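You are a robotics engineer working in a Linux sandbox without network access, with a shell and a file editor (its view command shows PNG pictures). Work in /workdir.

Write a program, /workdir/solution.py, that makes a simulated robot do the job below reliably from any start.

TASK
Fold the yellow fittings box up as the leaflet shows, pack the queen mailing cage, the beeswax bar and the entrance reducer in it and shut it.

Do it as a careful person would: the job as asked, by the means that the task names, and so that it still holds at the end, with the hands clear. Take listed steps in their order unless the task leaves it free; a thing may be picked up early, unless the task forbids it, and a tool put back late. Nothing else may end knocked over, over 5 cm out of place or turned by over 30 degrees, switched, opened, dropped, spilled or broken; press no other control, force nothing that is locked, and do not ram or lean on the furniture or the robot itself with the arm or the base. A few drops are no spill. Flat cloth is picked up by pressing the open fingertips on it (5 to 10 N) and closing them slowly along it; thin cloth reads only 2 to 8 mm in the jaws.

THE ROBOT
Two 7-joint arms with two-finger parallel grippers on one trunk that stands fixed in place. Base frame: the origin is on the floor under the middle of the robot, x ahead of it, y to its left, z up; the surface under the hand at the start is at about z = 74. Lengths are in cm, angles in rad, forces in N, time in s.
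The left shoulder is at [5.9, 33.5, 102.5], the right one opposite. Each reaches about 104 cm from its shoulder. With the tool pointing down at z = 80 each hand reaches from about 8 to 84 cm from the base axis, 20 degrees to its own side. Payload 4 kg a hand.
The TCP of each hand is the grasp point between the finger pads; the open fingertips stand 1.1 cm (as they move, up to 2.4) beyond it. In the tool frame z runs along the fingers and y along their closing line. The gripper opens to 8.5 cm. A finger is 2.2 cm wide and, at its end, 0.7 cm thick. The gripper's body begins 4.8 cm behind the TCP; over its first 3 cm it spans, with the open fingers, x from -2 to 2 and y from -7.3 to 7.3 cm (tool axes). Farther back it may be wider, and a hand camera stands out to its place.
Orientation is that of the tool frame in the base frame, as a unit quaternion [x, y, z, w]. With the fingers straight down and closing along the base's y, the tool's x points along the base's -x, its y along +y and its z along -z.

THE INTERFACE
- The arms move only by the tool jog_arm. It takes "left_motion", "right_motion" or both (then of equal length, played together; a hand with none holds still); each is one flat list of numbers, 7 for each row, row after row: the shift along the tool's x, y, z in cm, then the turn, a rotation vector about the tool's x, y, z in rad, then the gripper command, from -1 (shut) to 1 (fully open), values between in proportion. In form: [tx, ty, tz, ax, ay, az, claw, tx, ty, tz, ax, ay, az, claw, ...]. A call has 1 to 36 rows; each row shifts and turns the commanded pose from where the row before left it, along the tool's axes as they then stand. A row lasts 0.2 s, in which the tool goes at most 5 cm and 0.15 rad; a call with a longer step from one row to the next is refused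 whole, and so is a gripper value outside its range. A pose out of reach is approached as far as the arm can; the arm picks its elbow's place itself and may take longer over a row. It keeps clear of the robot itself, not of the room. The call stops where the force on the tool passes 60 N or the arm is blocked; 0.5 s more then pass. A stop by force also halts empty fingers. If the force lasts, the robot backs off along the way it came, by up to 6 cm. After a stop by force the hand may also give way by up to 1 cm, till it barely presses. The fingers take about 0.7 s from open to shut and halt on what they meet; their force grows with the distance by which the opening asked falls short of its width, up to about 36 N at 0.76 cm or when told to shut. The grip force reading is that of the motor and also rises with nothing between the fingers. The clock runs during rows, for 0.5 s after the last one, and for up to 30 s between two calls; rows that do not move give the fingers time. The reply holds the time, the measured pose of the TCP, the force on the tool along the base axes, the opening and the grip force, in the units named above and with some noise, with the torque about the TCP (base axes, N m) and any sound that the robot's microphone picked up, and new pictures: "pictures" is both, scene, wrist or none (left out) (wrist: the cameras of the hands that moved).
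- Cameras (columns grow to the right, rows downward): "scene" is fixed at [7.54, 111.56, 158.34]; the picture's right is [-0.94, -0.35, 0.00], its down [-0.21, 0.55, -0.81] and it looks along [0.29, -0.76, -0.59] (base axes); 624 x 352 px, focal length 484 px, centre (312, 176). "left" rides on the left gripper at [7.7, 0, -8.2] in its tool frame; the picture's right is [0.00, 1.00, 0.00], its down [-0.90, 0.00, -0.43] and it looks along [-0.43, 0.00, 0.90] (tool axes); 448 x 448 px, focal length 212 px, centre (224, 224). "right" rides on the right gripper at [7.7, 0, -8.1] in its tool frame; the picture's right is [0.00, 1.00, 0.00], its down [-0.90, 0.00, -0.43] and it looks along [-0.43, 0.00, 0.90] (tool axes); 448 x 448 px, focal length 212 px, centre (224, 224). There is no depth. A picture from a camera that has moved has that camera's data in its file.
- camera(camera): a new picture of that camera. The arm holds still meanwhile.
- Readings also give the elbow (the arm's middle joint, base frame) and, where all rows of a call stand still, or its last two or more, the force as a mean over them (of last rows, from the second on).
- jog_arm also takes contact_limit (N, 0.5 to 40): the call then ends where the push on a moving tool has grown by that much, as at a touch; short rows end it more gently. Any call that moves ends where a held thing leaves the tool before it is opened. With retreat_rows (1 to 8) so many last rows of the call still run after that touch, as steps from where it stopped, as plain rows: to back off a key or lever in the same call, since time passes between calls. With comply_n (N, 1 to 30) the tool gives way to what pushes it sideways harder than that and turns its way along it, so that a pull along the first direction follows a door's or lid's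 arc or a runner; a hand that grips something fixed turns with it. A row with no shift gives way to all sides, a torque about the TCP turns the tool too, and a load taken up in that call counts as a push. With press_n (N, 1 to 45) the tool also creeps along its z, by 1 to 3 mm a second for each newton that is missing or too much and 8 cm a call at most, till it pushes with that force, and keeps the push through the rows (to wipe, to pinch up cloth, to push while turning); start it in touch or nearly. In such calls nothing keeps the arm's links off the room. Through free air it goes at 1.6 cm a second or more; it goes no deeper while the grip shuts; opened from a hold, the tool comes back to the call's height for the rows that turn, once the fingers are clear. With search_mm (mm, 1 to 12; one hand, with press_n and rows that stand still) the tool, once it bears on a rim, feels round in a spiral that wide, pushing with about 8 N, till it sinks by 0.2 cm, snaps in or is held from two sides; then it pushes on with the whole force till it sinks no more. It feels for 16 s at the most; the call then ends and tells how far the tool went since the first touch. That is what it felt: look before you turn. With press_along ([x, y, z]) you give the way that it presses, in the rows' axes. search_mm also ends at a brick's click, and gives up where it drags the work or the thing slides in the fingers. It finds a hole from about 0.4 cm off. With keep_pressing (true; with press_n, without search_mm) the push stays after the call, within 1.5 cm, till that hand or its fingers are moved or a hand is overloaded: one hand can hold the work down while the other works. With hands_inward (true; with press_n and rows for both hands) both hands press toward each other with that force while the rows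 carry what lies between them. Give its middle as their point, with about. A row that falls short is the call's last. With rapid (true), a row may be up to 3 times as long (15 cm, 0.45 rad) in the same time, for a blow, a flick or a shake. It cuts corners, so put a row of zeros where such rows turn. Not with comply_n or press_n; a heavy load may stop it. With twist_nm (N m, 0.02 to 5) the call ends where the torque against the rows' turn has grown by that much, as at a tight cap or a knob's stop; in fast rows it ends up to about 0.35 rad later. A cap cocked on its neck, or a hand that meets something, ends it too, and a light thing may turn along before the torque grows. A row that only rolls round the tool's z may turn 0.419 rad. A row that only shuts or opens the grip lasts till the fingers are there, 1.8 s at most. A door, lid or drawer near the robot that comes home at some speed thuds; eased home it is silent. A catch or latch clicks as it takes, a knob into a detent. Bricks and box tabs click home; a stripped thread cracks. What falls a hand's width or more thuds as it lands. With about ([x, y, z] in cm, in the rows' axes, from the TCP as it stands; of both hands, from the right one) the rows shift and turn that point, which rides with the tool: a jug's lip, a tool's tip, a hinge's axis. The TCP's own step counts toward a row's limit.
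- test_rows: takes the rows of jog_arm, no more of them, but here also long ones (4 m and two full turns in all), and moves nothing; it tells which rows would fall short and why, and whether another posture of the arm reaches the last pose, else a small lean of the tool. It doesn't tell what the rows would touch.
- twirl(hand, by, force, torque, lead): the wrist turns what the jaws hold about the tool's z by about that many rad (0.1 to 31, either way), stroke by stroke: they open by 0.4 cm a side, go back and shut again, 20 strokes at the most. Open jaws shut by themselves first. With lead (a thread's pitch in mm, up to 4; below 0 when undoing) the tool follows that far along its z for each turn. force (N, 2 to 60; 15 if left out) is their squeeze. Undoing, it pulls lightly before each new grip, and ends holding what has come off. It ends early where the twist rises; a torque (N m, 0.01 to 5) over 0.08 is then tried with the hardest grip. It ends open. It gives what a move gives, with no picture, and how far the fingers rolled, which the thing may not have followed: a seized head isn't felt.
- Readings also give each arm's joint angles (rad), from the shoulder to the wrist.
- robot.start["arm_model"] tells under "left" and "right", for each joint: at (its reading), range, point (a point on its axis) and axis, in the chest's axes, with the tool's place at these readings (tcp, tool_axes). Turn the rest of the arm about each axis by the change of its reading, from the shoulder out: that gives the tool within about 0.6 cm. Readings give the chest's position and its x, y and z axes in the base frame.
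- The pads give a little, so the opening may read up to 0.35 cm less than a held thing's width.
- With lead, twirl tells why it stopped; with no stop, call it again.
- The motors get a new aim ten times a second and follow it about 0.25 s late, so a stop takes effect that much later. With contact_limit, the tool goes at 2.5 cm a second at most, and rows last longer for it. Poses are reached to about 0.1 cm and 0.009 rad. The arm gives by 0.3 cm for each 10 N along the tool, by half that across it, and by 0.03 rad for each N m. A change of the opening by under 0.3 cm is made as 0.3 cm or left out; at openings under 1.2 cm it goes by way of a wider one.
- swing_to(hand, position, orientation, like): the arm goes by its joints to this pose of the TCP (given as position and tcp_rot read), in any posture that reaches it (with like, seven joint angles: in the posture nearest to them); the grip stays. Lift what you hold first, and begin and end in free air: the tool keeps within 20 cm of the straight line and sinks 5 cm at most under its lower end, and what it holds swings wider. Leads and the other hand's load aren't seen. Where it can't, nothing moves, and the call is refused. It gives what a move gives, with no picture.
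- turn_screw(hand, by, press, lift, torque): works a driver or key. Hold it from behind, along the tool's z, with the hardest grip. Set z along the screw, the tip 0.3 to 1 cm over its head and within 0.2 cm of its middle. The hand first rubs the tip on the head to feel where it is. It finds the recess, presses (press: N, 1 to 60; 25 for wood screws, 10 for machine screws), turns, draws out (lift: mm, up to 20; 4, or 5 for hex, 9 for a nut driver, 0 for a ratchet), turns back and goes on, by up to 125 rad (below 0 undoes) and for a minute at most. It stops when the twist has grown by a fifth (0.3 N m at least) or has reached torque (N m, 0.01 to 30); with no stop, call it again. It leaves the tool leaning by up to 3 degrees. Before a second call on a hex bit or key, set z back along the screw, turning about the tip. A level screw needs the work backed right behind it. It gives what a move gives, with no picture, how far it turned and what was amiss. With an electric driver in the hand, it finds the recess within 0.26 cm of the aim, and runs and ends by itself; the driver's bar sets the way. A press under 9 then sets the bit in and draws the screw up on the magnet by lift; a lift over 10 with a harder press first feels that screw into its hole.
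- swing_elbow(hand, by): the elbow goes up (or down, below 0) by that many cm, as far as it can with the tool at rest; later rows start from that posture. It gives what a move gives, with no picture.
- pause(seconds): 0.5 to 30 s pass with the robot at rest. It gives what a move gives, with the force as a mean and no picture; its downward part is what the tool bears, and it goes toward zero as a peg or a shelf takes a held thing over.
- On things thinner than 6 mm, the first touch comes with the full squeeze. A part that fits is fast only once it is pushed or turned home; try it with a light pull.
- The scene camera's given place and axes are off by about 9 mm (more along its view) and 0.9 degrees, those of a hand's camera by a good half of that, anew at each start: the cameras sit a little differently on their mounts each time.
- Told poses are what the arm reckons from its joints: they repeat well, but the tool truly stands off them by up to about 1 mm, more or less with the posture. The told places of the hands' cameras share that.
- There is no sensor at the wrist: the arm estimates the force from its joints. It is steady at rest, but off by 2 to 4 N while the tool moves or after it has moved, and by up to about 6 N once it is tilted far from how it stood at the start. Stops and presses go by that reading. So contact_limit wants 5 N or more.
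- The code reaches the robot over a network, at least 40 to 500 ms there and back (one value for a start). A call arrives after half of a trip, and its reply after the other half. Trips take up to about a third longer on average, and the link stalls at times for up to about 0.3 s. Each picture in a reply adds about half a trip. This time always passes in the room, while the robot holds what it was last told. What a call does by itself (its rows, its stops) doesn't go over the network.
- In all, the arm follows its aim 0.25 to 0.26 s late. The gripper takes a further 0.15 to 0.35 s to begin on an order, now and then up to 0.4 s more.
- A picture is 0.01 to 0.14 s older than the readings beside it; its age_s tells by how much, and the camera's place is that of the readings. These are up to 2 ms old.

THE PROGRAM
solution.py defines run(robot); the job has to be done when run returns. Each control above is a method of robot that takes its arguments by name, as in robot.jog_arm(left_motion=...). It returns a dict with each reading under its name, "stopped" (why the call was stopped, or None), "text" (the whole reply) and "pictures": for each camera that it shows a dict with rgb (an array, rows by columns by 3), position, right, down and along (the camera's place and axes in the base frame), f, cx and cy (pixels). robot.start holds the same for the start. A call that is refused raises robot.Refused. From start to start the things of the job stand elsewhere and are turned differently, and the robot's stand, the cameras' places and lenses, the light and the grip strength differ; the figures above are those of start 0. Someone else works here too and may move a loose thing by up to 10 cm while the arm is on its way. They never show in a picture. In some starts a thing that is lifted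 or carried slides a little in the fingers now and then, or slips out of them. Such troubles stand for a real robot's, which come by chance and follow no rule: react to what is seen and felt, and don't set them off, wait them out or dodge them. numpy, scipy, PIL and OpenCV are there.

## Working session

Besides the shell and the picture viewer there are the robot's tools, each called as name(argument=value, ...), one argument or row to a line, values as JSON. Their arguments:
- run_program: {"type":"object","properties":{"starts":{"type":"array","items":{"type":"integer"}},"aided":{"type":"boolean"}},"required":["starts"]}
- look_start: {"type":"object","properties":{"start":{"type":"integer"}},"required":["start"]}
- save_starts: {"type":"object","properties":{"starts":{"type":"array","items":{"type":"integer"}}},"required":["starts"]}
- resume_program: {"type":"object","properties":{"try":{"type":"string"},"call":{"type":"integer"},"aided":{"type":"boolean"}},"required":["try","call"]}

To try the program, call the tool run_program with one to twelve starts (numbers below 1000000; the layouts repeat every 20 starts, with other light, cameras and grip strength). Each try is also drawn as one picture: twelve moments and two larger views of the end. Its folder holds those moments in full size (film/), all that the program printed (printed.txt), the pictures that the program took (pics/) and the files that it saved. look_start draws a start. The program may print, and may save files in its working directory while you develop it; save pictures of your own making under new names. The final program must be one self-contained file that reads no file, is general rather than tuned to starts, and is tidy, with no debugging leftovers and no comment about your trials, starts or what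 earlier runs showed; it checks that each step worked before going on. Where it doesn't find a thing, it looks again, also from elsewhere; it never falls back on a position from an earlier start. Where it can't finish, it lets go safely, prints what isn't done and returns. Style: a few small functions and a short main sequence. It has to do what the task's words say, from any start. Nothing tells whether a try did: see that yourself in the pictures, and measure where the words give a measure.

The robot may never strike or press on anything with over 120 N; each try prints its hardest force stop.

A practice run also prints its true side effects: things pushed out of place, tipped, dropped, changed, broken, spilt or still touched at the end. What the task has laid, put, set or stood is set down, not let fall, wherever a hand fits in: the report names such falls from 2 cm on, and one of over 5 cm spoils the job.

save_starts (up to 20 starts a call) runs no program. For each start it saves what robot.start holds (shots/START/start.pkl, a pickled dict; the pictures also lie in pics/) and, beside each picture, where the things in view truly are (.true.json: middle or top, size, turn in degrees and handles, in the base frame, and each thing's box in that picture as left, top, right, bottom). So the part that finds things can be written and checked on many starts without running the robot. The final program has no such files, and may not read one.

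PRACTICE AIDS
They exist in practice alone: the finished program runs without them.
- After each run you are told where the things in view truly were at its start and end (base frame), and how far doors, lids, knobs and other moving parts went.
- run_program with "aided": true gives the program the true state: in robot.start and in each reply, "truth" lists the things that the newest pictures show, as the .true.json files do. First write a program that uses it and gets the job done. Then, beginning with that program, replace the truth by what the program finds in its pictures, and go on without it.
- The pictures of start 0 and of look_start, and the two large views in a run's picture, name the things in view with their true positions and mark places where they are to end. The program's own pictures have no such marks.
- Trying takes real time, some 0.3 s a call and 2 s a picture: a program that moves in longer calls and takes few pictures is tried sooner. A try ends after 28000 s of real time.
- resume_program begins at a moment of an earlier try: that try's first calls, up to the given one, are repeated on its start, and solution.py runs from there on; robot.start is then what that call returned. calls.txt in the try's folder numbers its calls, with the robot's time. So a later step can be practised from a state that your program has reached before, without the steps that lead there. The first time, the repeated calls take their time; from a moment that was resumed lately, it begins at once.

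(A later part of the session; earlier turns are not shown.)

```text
truly, at the end (base frame, cm): yellow fittings box inside top [43.8, 20.1, 74.3], turned 0.0 degrees; yellow fittings box wall top middle [43.8, 12.6, 79.0], turned to 90.1 degrees (shut 90.0, open 0.0); yellow fittings box front wall middle [43.8, 12.3, 76.6], turned to 89.4 degrees (shut 90.0, open 0.0); yellow fittings box inner wall middle [43.8, 13.0, 76.6], turned to 89.0 degrees (shut 90.0, open 0.0); yellow fittings box lid flap middle [43.8, 13.4, 76.6], turned to 85.6 degrees (shut 90.0, open 0.0); yellow fittings box lid middle [43.8, 20.7, 78.8], turned to 94.1 degrees (shut 90.0, open 0.0); yellow fittings box back wall middle [43.8, 27.7, 76.6], turned to 87.4 degrees (shut 90.0, open 0.0); yellow fittings box right side middle [52.5, 20.0, 76.6], turned to 89.5 degrees (shut 90.0, open 0.0); yellow fittings box left lid wing middle [35.5, 20.4, 76.9], turned to 88.1 degrees (shut 90.0, open 0.0); yellow fittings box left side middle [35.1, 20.0, 76.6], turned to 89.5 degrees (shut 90.0, open 0.0); fittings box leaflet middle [80.1, 16.1, 87.3], turned -86.0 degrees; slotted separator middle [54.0, 78.5, 78.7], turned -90.0 degrees; follower board middle [59.0, 78.5, 81.7], turned -90.0 degrees; board rack middle [56.5, 78.5, 76.1], turned -90.0 degrees
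truly, parts that move: yellow fittings box back wall turns from 90 (shut) to 0 (open) degrees: -0 at the start, -1.3 to 90.5 on the way, 87.4 at the end; yellow fittings box lid turns from 90 (shut) to 0 (open) degrees: 0 at the start, -0.4 to 94.1 on the way, 94.1 at the end; yellow fittings box left back ear turns from 90 (shut) to 0 (open) degrees: 0 at the start, -73.4 to 89.4 on the way, 89.4 at the end; yellow fittings box right back ear turns from 90 (shut) to 0 (open) degrees: 0 at the start, -73.4 to 90.1 on the way, 89.4 at the end; yellow fittings box left lid wing turns from 90 (shut) to 0 (open) degrees: 0 at the start, 0 to 110.7 on the way, 88.1 at the end; yellow fittings box right lid wing turns from 90 (shut) to 0 (open) degrees: 0 at the start, 0 to 110.5 on the way, 88.1 at the end; yellow fittings box left side turns from 90 (shut) to 0 (open) degrees: 0 at the start, 0 to 159.5 on the way, 89.5 at the end; yellow fittings box right side turns from 90 (shut) to 0 (open) degrees: 0 at the start, 0 to 159.7 on the way, 89.5 at the end
pack: drop -2.6 7.0 0
pack: drop -7.7 7.0 1
pack: drop -6.4 7.0 0

start 436: the program ran to its end; ended at 2023 s after 952 calls; force stops 0; side effects: queen mailing cage was let fall 5 cm into its place; picture: runs/074_start436/film.png
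truly, at the start (base frame, cm): yellow fittings box middle [35.7, 20.1, 74.1], turned 7.0 degrees; queen mailing cage middle [56.1, -3.7, 75.0], turned -153.0 degrees; yellow fittings box inside top [35.7, 20.3, 74.3], turned 7.0 degrees; beeswax bar middle [36.9, -4.1, 74.9], turned 31.0 degrees; entrance reducer middle [44.8, -19.3, 74.9], turned -11.0 degrees; fittings box leaflet middle [67.1, 27.4, 87.3], turned -88.0 degrees; yellow fittings box right back ear middle [45.5, 31.4, 74.1], turned to 0.0 degrees (shut 90.0, open 0.0); yellow fittings box right side middle [46.7, 21.5, 74.1], turned to 0.0 degrees (shut 90.0, open 0.0); yellow fittings box right lid wing middle [43.2, 41.1, 74.1], turned to 0.0 degrees (shut 90.0, open 0.0); yellow fittings box back wall middle [34.5, 30.1, 74.1], turned to -0.0 degrees (shut 90.0, open 0.0); yellow fittings box right front ear middle [48.0, 11.3, 74.1], turned to -0.0 degrees (shut 90.0, open 0.0); yellow fittings box lid middle [33.3, 39.6, 74.1], turned to 0.0 degrees (shut 90.0, open 0.0); yellow fittings box front wall middle [37.0, 10.1, 74.1], turned to -0.0 degrees (shut 90.0, open 0.0); yellow fittings box lid flap middle [32.2, 48.6, 74.1], turned to 0.0 degrees (shut 90.0, open 0.0); yellow fittings box wall top middle [37.3, 7.4, 74.1], turned to -0.0 degrees (shut 90.0, open 0.0); yellow fittings box inner wall middle [37.6, 4.7, 74.1], turned to 0.0 degrees (shut 90.0, open 0.0)
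truly, at the end (base frame, cm): yellow fittings box inside top [37.0, 21.4, 74.3], turned -4.0 degrees; yellow fittings box wall top middle [36.4, 13.9, 79.0], turned to 88.0 degrees (shut 90.0, open 0.0); yellow fittings box front wall middle [36.4, 13.6, 76.6], turned to 89.4 degrees (shut 90.0, open 0.0); yellow fittings box inner wall middle [36.5, 14.3, 76.6], turned to 91.1 degrees (shut 90.0, open 0.0); yellow fittings box lid flap middle [36.5, 14.7, 76.5], turned to 85.1 degrees (shut 90.0, open 0.0); yellow fittings box lid middle [37.0, 22.0, 78.7], turned to 94.6 degrees (shut 90.0, open 0.0); yellow fittings box back wall middle [37.5, 29.0, 76.6], turned to 87.5 degrees (shut 90.0, open 0.0); yellow fittings box right lid wing middle [45.2, 21.1, 76.8], turned to 88.4 degrees (shut 90.0, open 0.0); yellow fittings box right side middle [45.6, 20.6, 76.6], turned to 89.6 degrees (shut 90.0, open 0.0); yellow fittings box left lid wing middle [28.7, 22.3, 76.8], turned to 88.4 degrees (shut 90.0, open 0.0); yellow fittings box left side middle [28.3, 21.9, 76.6], turned to 89.6 degrees (shut 90.0, open 0.0); fittings box leaflet middle [67.1, 27.4, 87.3], turned -88.0 degrees
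truly, parts that move: yellow fittings box right back ear turns from 90 (shut) to 0 (open) degrees: 0 at the start, -74 to 90.1 on the way, 89.5 at the end; yellow fittings box right side turns from 90 (shut) to 0 (open) degrees: 0 at the start, 0 to 159.8 on the way, 89.6 at the end; yellow fittings box right lid wing turns from 90 (shut) to 0 (open) degrees: 0 at the start, 0 to 109.1 on the way, 88.4 at the end; yellow fittings box back wall turns from 90 (shut) to 0 (open) degrees: -0 at the start, -1.3 to 90.5 on the way, 87.5 at the end; yellow fittings box right front ear turns from 90 (shut) to 0 (open) degrees: -0 at the start, -74 to 105.6 on the way, 89.6 at the end; yellow fittings box lid turns from 90 (shut) to 0 (open) degrees: 0 at the start, -0.5 to 94.6 on the way, 94.6 at the end; yellow fittings box front wall turns from 90 (shut) to 0 (open) degrees: -0 at the start, -0.1 to 92.4 on the way, 89.4 at the end; yellow fittings box lid flap turns from 90 (shut) to 0 (open) degrees: 0 at the start, 0 to 97.7 on the way, 85.1 at the end
pack: drop -0.3 7.0 1
pack: drop 0.2 2.8 0
pack: the thing is not between the fingers
pack: a finger came down on something beside the thing
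pack: a finger came down on something beside the thing
pack: the thing is not to be seen
pack: a finger came down on something beside the thing
pack: drop -8.0 7.0 1

start 437: the program ran to its end; ended at 1663 s after 776 calls; force stops 0; side effects: none; picture: runs/074_start437/film.png
truly, at the start (base frame, cm): yellow fittings box middle [57.3, 8.9, 74.1], turned -15.0 degrees; queen mailing cage middle [38.3, -14.6, 75.0], turned -157.0 degrees; yellow fittings box inside top [57.4, 9.0, 74.3], turned -15.0 degrees; beeswax bar middle [53.1, -20.6, 74.9], turned 161.0 degrees; entrance reducer middle [65.3, -29.7, 74.9], turned -176.0 degrees; yellow fittings box left back ear middle [49.2, 21.3, 74.1], turned to 0.0 degrees (shut 90.0, open 0.0); yellow fittings box left side middle [46.6, 11.6, 74.1], turned to 0.0 degrees (shut 90.0, open 0.0); yellow fittings box back wall middle [59.9, 18.6, 74.1], turned to -0.0 degrees (shut 90.0, open 0.0); yellow fittings box left lid wing middle [52.6, 30.7, 74.1], turned to 0.0 degrees (shut 90.0, open 0.0); yellow fittings box lid middle [62.3, 27.8, 74.1], turned to 0.0 degrees (shut 90.0, open 0.0); yellow fittings box left front ear middle [44.0, 1.7, 74.1], turned to -0.0 degrees (shut 90.0, open 0.0); yellow fittings box front wall middle [54.8, -0.9, 74.1], turned to -0.0 degrees (shut 90.0, open 0.0); yellow fittings box right back ear middle [70.5, 15.8, 74.1], turned to 0.0 degrees (shut 90.0, open 0.0); yellow fittings box right side middle [68.0, 6.1, 74.1], turned to 0.0 degrees (shut 90.0, open 0.0); yellow fittings box inner wall middle [53.4, -6.2, 74.1], turned to 0.0 degrees (shut 90.0, open 0.0); yellow fittings box wall top middle [54.1, -3.5, 74.1], turned to -0.0 degrees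 (shut 90.0, open 0.0)
truly, at the end (base frame, cm): yellow fittings box inside top [44.0, 15.3, 74.3], turned -1.0 degrees; yellow fittings box wall top middle [43.9, 7.8, 79.0], turned to 87.6 degrees (shut 90.0, open 0.0); yellow fittings box front wall middle [43.9, 7.5, 76.6], turned to 89.4 degrees (shut 90.0, open 0.0); yellow fittings box inner wall middle [43.9, 8.2, 76.6], turned to 91.5 degrees (shut 90.0, open 0.0); yellow fittings box lid flap middle [43.9, 8.6, 76.4], turned to 85.0 degrees (shut 90.0, open 0.0); yellow fittings box lid middle [44.0, 15.9, 78.7], turned to 94.7 degrees (shut 90.0, open 0.0); yellow fittings box back wall middle [44.1, 22.9, 76.6], turned to 87.5 degrees (shut 90.0, open 0.0); yellow fittings box right side middle [52.7, 15.0, 76.6], turned to 89.6 degrees (shut 90.0, open 0.0); yellow fittings box right lid wing middle [52.3, 15.5, 76.8], turned to 88.3 degrees (shut 90.0, open 0.0); yellow fittings box left lid wing middle [35.8, 15.7, 76.8], turned to 88.4 degrees (shut 90.0, open 0.0); yellow fittings box left side middle [35.4, 15.3, 76.6], turned to 89.6 degrees (shut 90.0, open 0.0); fittings box leaflet middle [83.0, 18.9, 87.3], turned -101.0 degrees; slotted separator middle [54.0, 73.5, 78.7], turned -90.0 degrees; follower board middle [59.0, 73.5, 81.7], turned -90.0 degrees; board rack middle [56.5, 73.5, 76.1], turned -90.0 degrees
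truly, parts that move: yellow fittings box left back ear turns from 90 (shut) to 0 (open) degrees: 0 at the start, -68.4 to 89.5 on the way, 89.5 at the end; yellow fittings box left side turns from 90 (shut) to 0 (open) degrees: 0 at the start, 0 to 158.4 on the way, 89.6 at the end; yellow fittings box back wall turns from 90 (shut) to 0 (open) degrees: -0 at the start, -2 to 90.5 on the way, 87.5 at the end; yellow fittings box left lid wing turns from 90 (shut) to 0 (open) degrees: 0 at the start, 0 to 109.4 on the way, 88.4 at the end; yellow fittings box lid turns from 90 (shut) to 0 (open) degrees: 0 at the start, -0.8 to 94.7 on the way, 94.7 at the end; yellow fittings box left front ear turns from 90 (shut) to 0 (open) degrees: -0 at the start, -68.5 to 105.7 on the way, 89.6 at the end; yellow fittings box front wall turns from 90 (shut) to 0 (open) degrees: -0 at the start, -0.1 to 92.5 on the way, 89.4 at the end; yellow fittings box right back ear turns from 90 (shut) to 0 (open) degrees: 0 at the start, -73.7 to 90.1 on the way, 89.5 at the end
pack: drop 0.2 3.7 0
pack: the thing is not between the fingers
pack: drop -3.6 7.0 0
pack: drop 0.2 6.7 0

start 438: the program ran to its end; ended at 1533 s after 751 calls; force stops 0; side effects: queen mailing cage was let fall 5 cm into its place; picture: runs/074_start438/film.png
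truly, at the start (base frame, cm): yellow fittings box middle [44.7, 12.0, 74.1], turned 10.0 degrees; queen mailing cage middle [42.7, -16.2, 75.0], turned -27.0 degrees; yellow fittings box inside top [44.7, 12.2, 74.3], turned 10.0 degrees; beeswax bar middle [60.9, -1.8, 74.9], turned 25.0 degrees; entrance reducer middle [54.4, -15.3, 74.9], turned 39.0 degrees; yellow fittings box right back ear middle [53.8, 23.8, 74.1], turned to 0.0 degrees (shut 90.0, open 0.0); yellow fittings box back wall middle [42.9, 21.9, 74.1], turned to -0.0 degrees (shut 90.0, open 0.0); yellow fittings box right side middle [55.6, 14.0, 74.1], turned to 0.0 degrees (shut 90.0, open 0.0); yellow fittings box right lid wing middle [51.0, 33.4, 74.1], turned to 0.0 degrees (shut 90.0, open 0.0); yellow fittings box lid middle [41.2, 31.3, 74.1], turned to 0.0 degrees (shut 90.0, open 0.0); yellow fittings box left back ear middle [32.1, 19.9, 74.1], turned to 0.0 degrees (shut 90.0, open 0.0); yellow fittings box right front ear middle [57.4, 3.9, 74.1], turned to -0.0 degrees (shut 90.0, open 0.0); yellow fittings box front wall middle [46.5, 2.1, 74.1], turned to -0.0 degrees (shut 90.0, open 0.0); yellow fittings box left side middle [33.8, 10.0, 74.1], turned to 0.0 degrees (shut 90.0, open 0.0); fittings box leaflet middle [72.8, 36.8, 87.3], turned -87.0 degrees; yellow fittings box left lid wing middle [31.3, 29.8, 74.1], turned to 0.0 degrees (shut 90.0, open 0.0)
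truly, at the end (base frame, cm): yellow fittings box inside top [42.9, 20.2, 74.3], turned -1.0 degrees; yellow fittings box wall top middle [42.8, 12.7, 78.9], turned to 90.7 degrees (shut 90.0, open 0.0); yellow fittings box front wall middle [42.8, 12.4, 76.6], turned to 89.4 degrees (shut 90.0, open 0.0); yellow fittings box inner wall middle [42.8, 13.1, 76.6], turned to 88.4 degrees (shut 90.0, open 0.0); yellow fittings box lid flap middle [42.9, 13.5, 76.5], turned to 85.1 degrees (shut 90.0, open 0.0); yellow fittings box lid middle [42.9, 20.8, 78.7], turned to 94.6 degrees (shut 90.0, open 0.0); yellow fittings box back wall middle [43.0, 27.8, 76.6], turned to 87.5 degrees (shut 90.0, open 0.0); yellow fittings box right lid wing middle [51.2, 20.4, 76.9], turned to 88.1 degrees (shut 90.0, open 0.0); yellow fittings box right side middle [51.6, 20.0, 76.6], turned to 89.6 degrees (shut 90.0, open 0.0); yellow fittings box left lid wing middle [34.7, 20.6, 76.9], turned to 88.0 degrees (shut 90.0, open 0.0); yellow fittings box left side middle [34.3, 20.1, 76.6], turned to 89.6 degrees (shut 90.0, open 0.0); fittings box leaflet middle [72.8, 36.8, 87.3], turned -87.0 degrees
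truly, parts that move: yellow fittings box right back ear turns from 90 (shut) to 0 (open) degrees: 0 at the start, -73.7 to 90.1 on the way, 89.4 at the end; yellow fittings box back wall turns from 90 (shut) to 0 (open) degrees: -0 at the start, -1.9 to 90.5 on the way, 87.5 at the end; yellow fittings box right side turns from 90 (shut) to 0 (open) degrees: 0 at the start, 0 to 159.7 on the way, 89.6 at the end; yellow fittings box right lid wing turns from 90 (shut) to 0 (open) degrees: 0 at the start, 0 to 105.5 on the way, 88.1 at the end; yellow fittings box lid turns from 90 (shut) to 0 (open) degrees: 0 at the start, -0.8 to 94.6 on the way, 94.6 at the end; yellow fittings box left back ear turns from 90 (shut) to 0 (open) degrees: 0 at the start, -72.4 to 89.4 on the way, 89.4 at the end; yellow fittings box right front ear turns from 90 (shut) to 0 (open) degrees: -0 at the start, -73.7 to 106.9 on the way, 89.6 at the end; yellow fittings box front wall turns from 90 (shut) to 0 (open) degrees: -0 at the start, -0.1 to 92.5 on the way, 89.4 at the end
pack: drop 0.2 6.5 0
pack: drop 0.2 3.4 0
pack: drop -3.1 7.0 1

start 439: the program ran to its end; ended at 17 s after 14 calls; force stops 0; side effects: none; picture: runs/074_start439/film.png
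truly, at the start (base frame, cm): yellow fittings box middle [43.4, 14.1, 74.1], turned -15.0 degrees; queen mailing cage middle [43.5, -12.7, 75.0], turned 53.0 degrees; yellow fittings box inside top [43.5, 14.2, 74.3], turned -15.0 degrees; beeswax bar middle [60.6, -10.8, 74.9], turned -135.0 degrees; entrance reducer middle [57.0, -19.0, 74.9], turned -9.0 degrees; yellow fittings box back wall middle [46.0, 23.8, 74.1], turned to -0.0 degrees (shut 90.0, open 0.0); yellow fittings box right back ear middle [56.7, 20.9, 74.1], turned to 0.0 degrees (shut 90.0, open 0.0); yellow fittings box lid middle [48.4, 33.0, 74.1], turned to 0.0 degrees (shut 90.0, open 0.0); yellow fittings box right lid wing middle [58.2, 30.8, 74.1], turned to 0.0 degrees (shut 90.0, open 0.0); yellow fittings box right side middle [54.1, 11.2, 74.1], turned to 0.0 degrees (shut 90.0, open 0.0); yellow fittings box left back ear middle [35.3, 26.5, 74.1], turned to 0.0 degrees (shut 90.0, open 0.0); yellow fittings box left lid wing middle [38.8, 35.9, 74.1], turned to 0.0 degrees (shut 90.0, open 0.0); yellow fittings box left side middle [32.7, 16.9, 74.1], turned to 0.0 degrees (shut 90.0, open 0.0); yellow fittings box lid flap middle [50.7, 41.8, 74.1], turned to 0.0 degrees (shut 90.0, open 0.0); yellow fittings box front wall middle [40.9, 4.3, 74.1], turned to -0.0 degrees (shut 90.0, open 0.0); yellow fittings box right front ear middle [51.5, 1.3, 74.1], turned to -0.0 degrees (shut 90.0, open 0.0)
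truly, at the end (base frame, cm): yellow fittings box middle [43.4, 14.1, 74.1], turned -15.0 degrees; queen mailing cage middle [43.5, -12.7, 75.0], turned 53.0 degrees; yellow fittings box inside top [43.5, 14.2, 74.3], turned -15.0 degrees; beeswax bar middle [60.6, -10.8, 74.9], turned -135.0 degrees; entrance reducer middle [57.0, -19.0, 74.9], turned -9.0 degrees; yellow fittings box left back ear middle [35.3, 26.5, 74.1], turned to 0.0 degrees (shut 90.0, open 0.0); yellow fittings box back wall middle [46.0, 23.8, 74.1], turned to -0.0 degrees (shut 90.0, open 0.0); yellow fittings box left lid wing middle [38.8, 35.9, 74.1], turned to 0.0 degrees (shut 90.0, open 0.0); yellow fittings box lid middle [48.4, 33.0, 74.1], turned to 0.0 degrees (shut 90.0, open 0.0); yellow fittings box left side middle [32.7, 16.9, 74.1], turned to 0.0 degrees (shut 90.0, open 0.0); yellow fittings box right back ear middle [56.7, 20.9, 74.1], turned to 0.0 degrees (shut 90.0, open 0.0); yellow fittings box right lid wing middle [58.2, 30.8, 74.1], turned to 0.0 degrees (shut 90.0, open 0.0); yellow fittings box lid flap middle [50.7, 41.8, 74.1], turned to 0.0 degrees (shut 90.0, open 0.0); yellow fittings box right side middle [54.1, 11.2, 74.1], turned to 0.0 degrees (shut 90.0, open 0.0); yellow fittings box inner wall middle [39.5, -1.0, 74.1], turned to 0.0 degrees (shut 90.0, open 0.0); yellow fittings box front wall middle [40.9, 4.3, 74.1], turned to -0.0 degrees (shut 90.0, open 0.0)
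truly, parts that move: yellow fittings box back wall turns from 90 (shut) to 0 (open) degrees: -0 at the start, -0 to -0 on the way, -0 at the end; yellow fittings box right back ear turns from 90 (shut) to 0 (open) degrees: 0 at the start, 0 to 0 on the way, 0 at the end; yellow fittings box lid turns from 90 (shut) to 0 (open) degrees: 0 at the start, 0 to 0 on the way, 0 at the end; yellow fittings box right lid wing turns from 90 (shut) to 0 (open) degrees: 0 at the start, 0 to 0 on the way, 0 at the end; yellow fittings box right side turns from 90 (shut) to 0 (open) degrees: 0 at the start, 0 to 0 on the way, 0 at the end; yellow fittings box left back ear turns from 90 (shut) to 0 (open) degrees: 0 at the start, 0 to 0 on the way, 0 at the end; yellow fittings box left lid wing turns from 90 (shut) to 0 (open) degrees: 0 at the start, 0 to 0 on the way, 0 at the end; yellow fittings box left side turns from 90 (shut) to 0 (open) degrees: 0 at the start, 0 to 0 on the way, 0 at the end
```

```bash
cd /workdir && cat runs/074_start439/log.txt | head -50; ls runs/074_start439 runs/074_start439/pics; wc -l dev/src/*
```

```text
   wide search [ 43.96  15.24 -14.59] q 0.47
0 find the blank: => False
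   wide search [ 43.83  15.26 -14.32] q 0.48
3 find the blank: => False
   wide search [ 43.88  15.25 -14.38] q 0.49
6 find the blank: => False
   wide search [ 43.78  15.27 -14.09] q 0.46
9 find the blank: => False
FAILED find the blank
t 17 rms [0. 0. 0.]
runs/074_start439:
calls.txt
film
film.png
log.txt
moves.txt
pics
printed.txt
solution.py
state_0.pk

runs/074_start439/pics:
000_left.json
000_left.png
000_right.json
000_right.png
000_scene.json
000_scene.png
001_left.json
001_left.png
002_right.json
002_right.png
004_left.json
004_left.png
005_right.json
005_right.png
008_left.json
008_left.png
009_right.json
009_right.png
011_left.json
011_left.png
012_right.json
012_right.png
   39 dev/src/a_head.py
  173 dev/src/b_model.py
  168 dev/src/c_box.py
  186 dev/src/d_arm.py
  350 dev/src/f_steps.py
  285 dev/src/g_rest.py
   94 dev/src/h_main.py
   43 dev/src/z_aid.py
  106 dev/src/z_dev.py
 1444 total
```

```bash
cd /workdir && cat dev/src/a_head.py dev/src/b_model.py dev/src/c_box.py
```

```text
"""Fold the yellow fittings box as its leaflet shows, pack the three things and shut it.

Lengths are in cm and angles in degrees. The box frame stands on the table under the middle of
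the box's floor: u runs across the box, away from the robot, and v along it, toward the lid.
A hand's pose is the vector (x, y, z of the TCP, yaw, lean toward x, lean toward y, opening);
at yaw 0 its camera is on the robot's side, and the lean is the way that its wrist is tipped.
"""
import collections
import functools
import itertools
import re

import cv2
import numpy as np
from scipy.optimize import least_squares
from scipy.spatial.transform import Rotation

TABLE = 74.0
NEAR, FAR = -1, 1
FRONT, BACK = -1, 1
NAMES = {NEAR: "near", FAR: "far"}


class Trouble(Exception):
    """A step did not go as it should."""


def sin(angle):
    return np.sin(np.radians(angle))


def cos(angle):
    return np.cos(np.radians(angle))


def turn(x=0.0, y=0.0, z=0.0):
    return Rotation.from_rotvec([x, y, z], degrees=True).as_matrix()


# ---------------------------------------------------------------- what the box looks like

def both_halves(*corners):
    return [*corners, *[(-u, v) for u, v in corners[::-1]]]


def cut_out_blank():
    """Each panel's parent, a point on its hinge, the way out from that and its corners, lying flat."""
    panels = {
        "floor": (None, (0, 0), (0, 0), both_halves((8.65, -7.65), (8.65, 7.65))),
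        "front wall": ("floor", (0, -7.65), (0, -1), both_halves((8.75, -7.65), (8.75, -12.46))),
        "wall top": ("front wall", (0, -12.46), (0, -1), both_halves((8.35, -12.46), (8.35, -13.13))),
        "inner wall": ("wall top", (0, -13.13), (0, -1), both_halves((8.35, -13.13), (8.05, -17.7))),
        "back wall": ("floor", (0, 7.65), (0, 1), both_halves((8.65, 7.65), (8.65, 12.46))),
        "lid": ("back wall", (0, 12.46), (0, 1), both_halves((8.2, 12.46), (8.2, 26.75))),
        "flap": ("lid", (0, 26.75), (0, 1), both_halves((7.7, 26.75), (6.55, 30.65)))}
    shapes = {
        "side": ((8.65, -7.32), (13.45, -7.32), (13.45, 7.32), (8.65, 7.32)),
        "front ear": ((9.0, -7.32), (13.2, -7.32), (13.2, -11.5), (12.2, -13.33), (9.0, -13.33)),
        "back ear": ((8.95, 7.32), (13.2, 7.32), (13.2, 11.1), (12.2, 12.85), (8.95, 12.85)),
        "wing": ((8.2, 13), (9.65, 13.7), (11.15, 15.25), (12.15, 17.6), (12.15, 24.5), (8.2, 26.05)),
        "tab": ((3, -17.7), (6.3, -17.7), (6.3, -18), (3, -18)),
        "slot": ((2.9, -7.2), (6.55, -7.2), (6.55, -6.8), (2.9, -6.8))}
    for side, name in NAMES.items():
        hinges = {"side": ("floor", (8.65 * side, 0), (side, 0)), "wing": ("lid", (8.2 * side, 0), (side, 0)),
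                  "front ear": (name + " side", (0, -7.32), (0, -1)), "back ear": (name + " side", (0, 7.32), (0, 1)),
                  "tab": ("inner wall", (0, 0), (0, 0)), "slot": ("floor", (0, 0), (0, 0))}
        for part, corners in shapes.items():
            panels[f"{name} {part}"] = *hinges[part], [(side * u, v) for u, v in corners]
    return panels


PANELS = cut_out_blank()


def slab(corners, thickness, axes, origin, shades):
    """A solid to be painted: its two faces, its normal, and the shades of its rim and its faces."""
    faces = np.array([[(*corner, z) for corner in corners] for z in (0, thickness)]) @ axes.T + origin
    return faces, axes[:, 2], shades


def box_solids(place, angles, flat="floor"):
    """The panels of the box at a place (x, y, heading), with these hinges bent and one panel lying flat."""
    frames = {None: (np.eye(3), np.zeros(3))}
    for name, (parent, hinge, out, _) in PANELS.items():
        (axes, origin), pivot = frames[parent], np.array([*hinge, 0.15])
        fold = turn(*angles.get(name, 0) * np.array([out[1], -out[0]]))
        frames[name] = axes @ fold, origin + axes @ (pivot - fold @ pivot)
    lie = turn(z=place[2]) @ frames[flat][0].T
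    start = [*place[:2], TABLE] - lie @ frames[flat][1]
    return [slab(corners, 0.3, lie @ frames[name][0], start + lie @ frames[name][1],
                 (1, 0) if "slot" in name else (0.3, 1)) for name, (*_, corners) in PANELS.items()]


def rim_points(solids):
    """Points along the rims of solids, and the way that the rim runs at each."""
    rings = [faces[1] for faces, _, _ in solids]
    corners = np.concatenate(rings)
    sides = np.concatenate([np.roll(ring, -1, axis=0) for ring in rings]) - corners
    counts = (np.linalg.norm(sides, axis=1) / 0.613).astype(int)
    shares = np.concatenate([(np.arange(count) + 0.5) / max(count, 1) for count in counts])
    corners, sides = np.repeat(corners, counts, axis=0), np.repeat(sides, counts, axis=0)
    return corners + shares[:, None] * sides, sides / np.linalg.norm(sides, axis=1, keepdims=True)


# ---------------------------------------------------------------- matching models to pictures

def ramp(value, low, high):
    return np.clip((value - low) / (high - low), 0, 1).astype(np.float32)


def pick(image, pixels):
    return cv2.remap(image, pixels.astype(np.float32), None, cv2.INTER_LINEAR)


def edge_field(image, shrink):
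    """Which way each edge of an image faces, with faint and strong edges made nearly alike."""
    small = cv2.resize(image, None, fx=1 / shrink, fy=1 / shrink, interpolation=cv2.INTER_AREA)
    small = cv2.GaussianBlur(small.astype(np.float32), (0, 0), 1.0)
    across, down = cv2.Sobel(small, -1, 1, 0), cv2.Sobel(small, -1, 0, 1)
    strength = np.sqrt(cv2.GaussianBlur(across ** 2 + down ** 2, (0, 0), 2) + 60 ** 2)
    return np.dstack([across / strength, down / strength])


class View:
    """A picture with its camera; mount corrects the camera's told place (cm) and axes (degrees)."""

    def __init__(self, picture, opening, mount=np.zeros(6)):
        self.picture, self.mount = picture, mount
        self.rgb = picture["rgb"].astype(np.float32)
        self.clear = np.ones(self.rgb.shape[:2], np.float32)
        hand = both_halves((18 + 11 * opening, 243 + 3 * opening), (224, 410 - 11 * opening), (224, 448))
        between = both_halves((8.5 * opening - 13, 240), (10.5 * opening - 10, 365))
        cv2.fillConvexPoly(self.clear, np.int32(np.add(hand, [224, 0])), 0)
        cv2.fillConvexPoly(self.clear, np.int32(np.add(between, [224, 0])), float(opening > 2))
        red, green, blue = cv2.split(self.rgb)
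        yellow = np.maximum(red - blue, 3 * (red - 200)).clip(0)  # or white with glare
        self.attend(0.7 * (yellow + green * ramp(yellow, 29, 64)))

    def attend(self, feature):
        """Choose the image whose edges are matched."""
        self.edges = {shrink: edge_field(feature, shrink) for shrink in (1, 2, 4)}

    def camera(self):
        axes = np.transpose([self.picture[name] for name in ("right", "down", "along")])
        return self.picture["position"] + axes @ self.mount[:3], axes @ turn(*self.mount[3:])

    def project(self, points):
        origin, axes = self.camera()
        seen = (points - origin) @ axes
        centre = self.picture["cx"] - 0.5, self.picture["cy"] - 0.5
        return self.picture["f"] * seen[..., :2] / np.maximum(seen[..., 2:], 0.5) + centre

    def paint(self, solids):
        """The solids as this camera would see them, at twice its resolution."""
        image, origin = np.zeros(np.multiply(self.clear.shape, 2), np.uint8), self.camera()[0]
        middles = np.array([faces[1].mean(0) for faces, _, _ in solids])
        order = middles[:, 2] - 0.02 * np.linalg.norm(middles - origin, axis=1) + [s[2][1] == 0 for s in solids]
        for index in np.argsort(order):
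            faces, normal, (rim, face) = solids[index]
            front = int(normal @ (origin - middles[index]) > 0)
            corners = np.int32(16 * (2 * self.project(faces) + 0.5))
            if face:
                cv2.fillConvexPoly(image, cv2.convexHull(corners.reshape(-1, 2)), 255 * rim, shift=4)
            light = 0.55 + 0.45 * max(-0.4, normal[2] * (2 * front - 1))
            cv2.fillConvexPoly(image, corners[front], 255 * face * light, shift=4)
        return image

    def expected(self, solids, shrink):
        clear = self.clear[::shrink, ::shrink, None]
        return edge_field(self.paint(solids), 2 * shrink) * clear

    def marks(self, solids, shrink):
        """For each rim point: the normal of its edge, how far along that the edge is seen, and a weight."""
        points, along = rim_points(solids)
        pixels = self.project(points)
        normals = (self.project(points + 0.1 * along) - pixels)[:, ::-1] * [1, -1]
        normals /= np.linalg.norm(normals, axis=1, keepdims=True) + 1e-9
        lines = ((pixels + 0.5) / shrink - 0.5)[:, None] + np.arange(-8, 9)[:, None] * normals[:, None]
        model, seen = (np.sum(pick(field, lines) * normals[:, None], axis=2)
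                       for field in (self.expected(solids, shrink), self.edges[shrink]))
        model = model[:, 5:12] * np.hanning(9)[1:-1]
        fits = np.stack([np.sum(model * seen[:, k:k + 7], axis=1) for k in range(11)], axis=1)
        best = np.argmax(fits[:, 1:-1] - 0.05 * np.abs(np.arange(-4, 5)), axis=1)
        before, peak, after = (fits[np.arange(len(best)), best + k] for k in range(3))
        shift = best - 4 + np.clip((after - before) / np.maximum(4 * peak - 2 * before - 2 * after, 1e-3), -1, 1)
        return normals, np.sum(normals * pixels, axis=1) + shrink * shift, np.clip(peak / 4 - 0.3, 0, 1)


def agreement(views, solids, shrink=2):
    """How much edge the solids should show, and how much of that the pictures hold."""
    fields = [(view.expected(solids, shrink), view.edges[shrink]) for view in views]
    return np.sum([(np.vdot(model, model), np.vdot(model, seen)) for model, seen in fields], axis=0)


def fit(views, solids_at, guess, slack, shrinks=(4, 2, 1, 1)):
    """The values near a guess at which the solids' rims lie on the edges seen; slack says how near."""
    values = guess = np.array(guess, float)
    for shrink in shrinks:
        marks = [view.marks(solids_at(values), shrink) for view in views]

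        def misfit(trial):
            points = rim_points(solids_at(trial))[0]
            gaps = np.concatenate([np.sum(normals * view.project(points), axis=1) - goals
                                   for view, (normals, goals, _) in zip(views, marks)]) / shrink
            weights = np.concatenate([weights for _, _, weights in marks])
            return np.append(weights * np.sign(gaps) * np.sqrt(np.log1p((2 * gaps) ** 2)), (trial - guess) / slack)

        values = least_squares(misfit, values, x_scale=slack, max_nfev=12).x
    solids_at(values)
    return values


# ---------------------------------------------------------------- finding the box and the things

def tints(view):
    """How much redder, bluer and brighter than the green table each pixel is, as logarithms."""
    red, green, blue = cv2.split(np.log(cv2.GaussianBlur(view.rgb, (0, 0), 0.8) + 4))
    red, blue = red - green, blue - green
    table = (view.clear > 0) & (red < 0.04) & (red > -0.25) & (blue < -0.08) & (green > 3.5)
    return [part - np.median(np.append(part[table], [usual] * 999))
            for part, usual in ((red, -0.08), (blue, -0.22), (green, 4.5))]


def table_mask(view):
    red, blue, bright = tints(view)
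    alike = ramp(abs(red), 0.14, 0.1) * ramp(abs(blue + 0.05), 0.3, 0.2) * ramp(abs(bright + 0.4), 1.1, 0.9)
    return alike * (view.rgb[..., 0] < 240)


def card_mask(view):
    red, blue, _ = tints(view)
    return np.maximum(ramp(red - blue, 0.4, 0.8), 0.5 * (view.rgb[..., 0] > 245))


def bar_mask(view, painted):
    """The cage and the wax: redder than the table or, before the box, unlike the card around them."""
    red, blue, _ = tints(view)
    colours, card = np.uint8(np.clip(80 * np.dstack([red, -blue, red]) + 40, 0, 255)), painted > 200
    around = np.where(card[..., None], colours, np.median(np.vstack([colours[card], [0, 0, 0]]), axis=0))
    around = cv2.resize(cv2.medianBlur(np.uint8(around[::4, ::4]), 35), card.shape)
    unlike = ramp(np.linalg.norm(colours.astype(float) - around, axis=2), 12, 24)
    on_box = cv2.dilate(painted, np.ones((5, 5))) > 0
    warm = np.maximum(ramp(red, 0.04, 0.12), ramp(view.rgb[..., 0], 200, 235))
    return warm * np.where(on_box, unlike * cv2.erode(np.uint8(card), np.ones((5, 5))), 1)


def reducer_mask(view, painted):
    return ramp(tints(view)[0], -0.12, -0.28)


Kind = collections.namedtuple("Kind", "length width height mask sharpness")
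Thing = collections.namedtuple("Thing", "warmth kind place")
BAR, REDUCER = Kind(8.3, 3.3, 1.85, bar_mask, 0.78), Kind(11.0, 1.9, 1.9, reducer_mask, 0.5)


def table_grid(xs, ys):
    return np.stack(np.broadcast_arrays(np.array(xs, float)[:, None], np.array(ys), TABLE), axis=-1)


def best_place(views, masks, points, weights, grid, headings):
    """The score and the place (x, y, heading) at which weighted points fall best on the masks."""
    grid, best = grid.reshape(-1, 1, 3), (-np.inf, None)
    for heading in headings:
        scores = sum(pick(mask * view.clear, view.project(grid + points @ turn(z=heading).T)) @ weights
                     for view, mask in zip(views, masks))
        if scores.max() > best[0]:
            best = scores.max(), np.array([*grid[scores.argmax(), 0, :2], heading])
    return best


def fit_thing(view, kind, place):
    """The share of its edges that is seen, the place and the shape of a thing, lying flat or on its side."""
    tries = []
    for across, up in {(kind.width, kind.height), (kind.height, kind.width)}:
        def solids(at):
            corners = both_halves((kind.length / 2, -across / 2), (kind.length / 2, across / 2))
            return [slab(corners, up, turn(z=at[2]), [*at[:2], TABLE], (0.9, 1))]

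        fitted = fit([view], solids, place, np.array([2, 2, 15]))
        expected, found = agreement([view], solids(fitted))
        tries.append((found / max(expected, 100), fitted, view.paint(solids(fitted))[::2, ::2] > 0))
    return max(tries, key=lambda one: one[0])


def sharpness(view, shape):
    """The share of a shape's outline along which the picture has a sharp edge, as a shadow has not."""
    steps = cv2.morphologyEx(cv2.GaussianBlur(view.rgb, (0, 0), 1), cv2.MORPH_GRADIENT, np.ones((3, 3))).max(axis=2)
    outline = cv2.Canny(np.uint8(255 * shape), 50, 50) * view.clear > 0
    return np.mean(np.append(ramp(cv2.dilate(steps, np.ones((5, 5))), 10, 20)[outline], 0))


def find_things(view, kind, box):
    """The things of a kind that a view shows, the palest first."""
    painted, (red, blue, _) = view.paint(box.solids())[::2, ::2], tints(view)
    mask = kind.mask(view, painted).astype(np.float32)
    signs = mask - np.maximum(table_mask(view), painted > 0) * (1 - mask)
    ring = np.array([(x, y, 0) for x in np.linspace(-0.5, 0.5, 7) for y in (-0.5, 0.5)] + [(-0.5, 0, 0), (0.5, 0, 0)])
    points = np.vstack([ring * [kind.length - 1.5, kind.width / 3, 0], ring * [kind.length + 3.5, kind.width + 3.5, 0]])
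    grid = table_grid(*np.add.outer(view.picture["position"][:2], np.arange(-26, 26, 0.8)))
    view.attend(255 * mask)
    things = []
    for _ in range(3):
        score, place = best_place([view], [signs], points + [0, 0, 1.2], np.repeat([1, -1], len(ring)) / len(ring),
                                  grid, range(0, 180, 12))
        if score < 1:
            break
        share, place, shape = fit_thing(view, kind, place)
        DEBUG.append((score, share, place, sharpness(view, shape)))
        if share > 0.6 and score + share > 2 and sharpness(view, shape) > kind.sharpness:
            things.append(Thing(np.median((red - blue)[shape]), kind, place))
        signs = np.where(cv2.dilate(np.uint8(shape), np.ones((7, 7))), -1, signs).astype(np.float32)
    return sorted(things, key=lambda thing: thing.warmth)


def free_table(views, box, grid):
    """Which points of a grid some view shows to be bare table or the blank."""
    masks = [np.maximum(table_mask(view), cv2.dilate(view.paint(box.solids())[::2, ::2], np.ones((7, 7))) > 0)
             for view in views]
    return np.max([pick(mask * view.clear, view.project(grid)) for view, mask in zip(views, masks)], axis=0) > 0.5


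class Box:
    """Where the box stands and how far its hinges are bent."""

    def __init__(self):
        self.place, self.angles, self.flat = None, {}, "floor"

    def solids(self, place=None, angles=()):
        return box_solids(self.place if place is None else place, {**self.angles, **dict(angles)}, self.flat)

    def find(self, views):
        """Search the whole table for the box."""
        points = []
        for faces, _, _ in self.solids((0, 0, 0)):
            rim, middle = rim_points([(faces, 0, 0)])[0], faces[1].mean(0)
            points += [middle + share * (rim[::int(4 / share)] - middle) - [0, 0, TABLE] for share in (0.4, 0.8)]
        points, masks = np.vstack(points), [card_mask(view) - table_mask(view) for view in views]
        grid, headings = table_grid(np.arange(24, 72, 1.5), np.arange(-12, 48, 1.5)), range(-60, 61, 5)
        for _ in range(2):
            x, y, heading = self.place = best_place(views, masks, points, np.ones(len(points)), grid, headings)[1]
            grid, headings = table_grid(*np.add.outer([x, y], np.arange(-3, 3, 0.5))), heading + np.arange(-6, 7)
        return self.settle(views, coarse=True)

    def follow(self, views):
        """Bring the place up to date, searching ever more widely while the pictures fit badly."""
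        start, tries = self.place, []
        wider = functools.partial(self.settle, coarse=True)
        for search, enough in ((self.settle, 0.75), (wider, 0.45), (self.find, 0)):
            self.place = start
            tries.append((search(views) - 0.02 * len(tries), *self.place))
            if max(tries)[0] > enough:
                break
        share, *place = max(tries)
        self.place = np.array(place)
        if share < 0.3:
            raise Trouble("the box cannot be made out")

    def measure(self, views, *panels):
        """Try panels at all of their angles and keep those that the pictures bear out best."""
        def score(angles):
            expected, found = agreement(views, self.solids(angles=zip(panels, angles)))
            return found - 0.3 * expected

        spans = [range(-48, 121, 4) if "ear" in panel else range(0, 109, 4) for panel in panels]
        self.angles.update(zip(panels, max(itertools.product(*spans), key=score)))
        self.settle(views, panels)
        return self.angles[panels[0]]

    def settle(self, views, panels=(), coarse=False):
        """Fit the place and the bent hinges. Tells what share of the box's edges is then seen."""
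        names = list(self.angles)
        values = fit(views, lambda trial: self.solids(trial[:3], zip(names, trial[3:])),
                     [*self.place, *self.angles.values()],
                     np.array([1, 1, 2, *[4 if name in panels else 1 for name in names]]), (4, 2, 1, 1)[not coarse:])
        expected, found = agreement(views, self.solids(values[:3], zip(names, values[3:])))
        self.place = values[:3]
        self.angles.update((name, angle) for name, angle in zip(names, values[3:]) if name in panels)
        return found / max(expected, 300)
```

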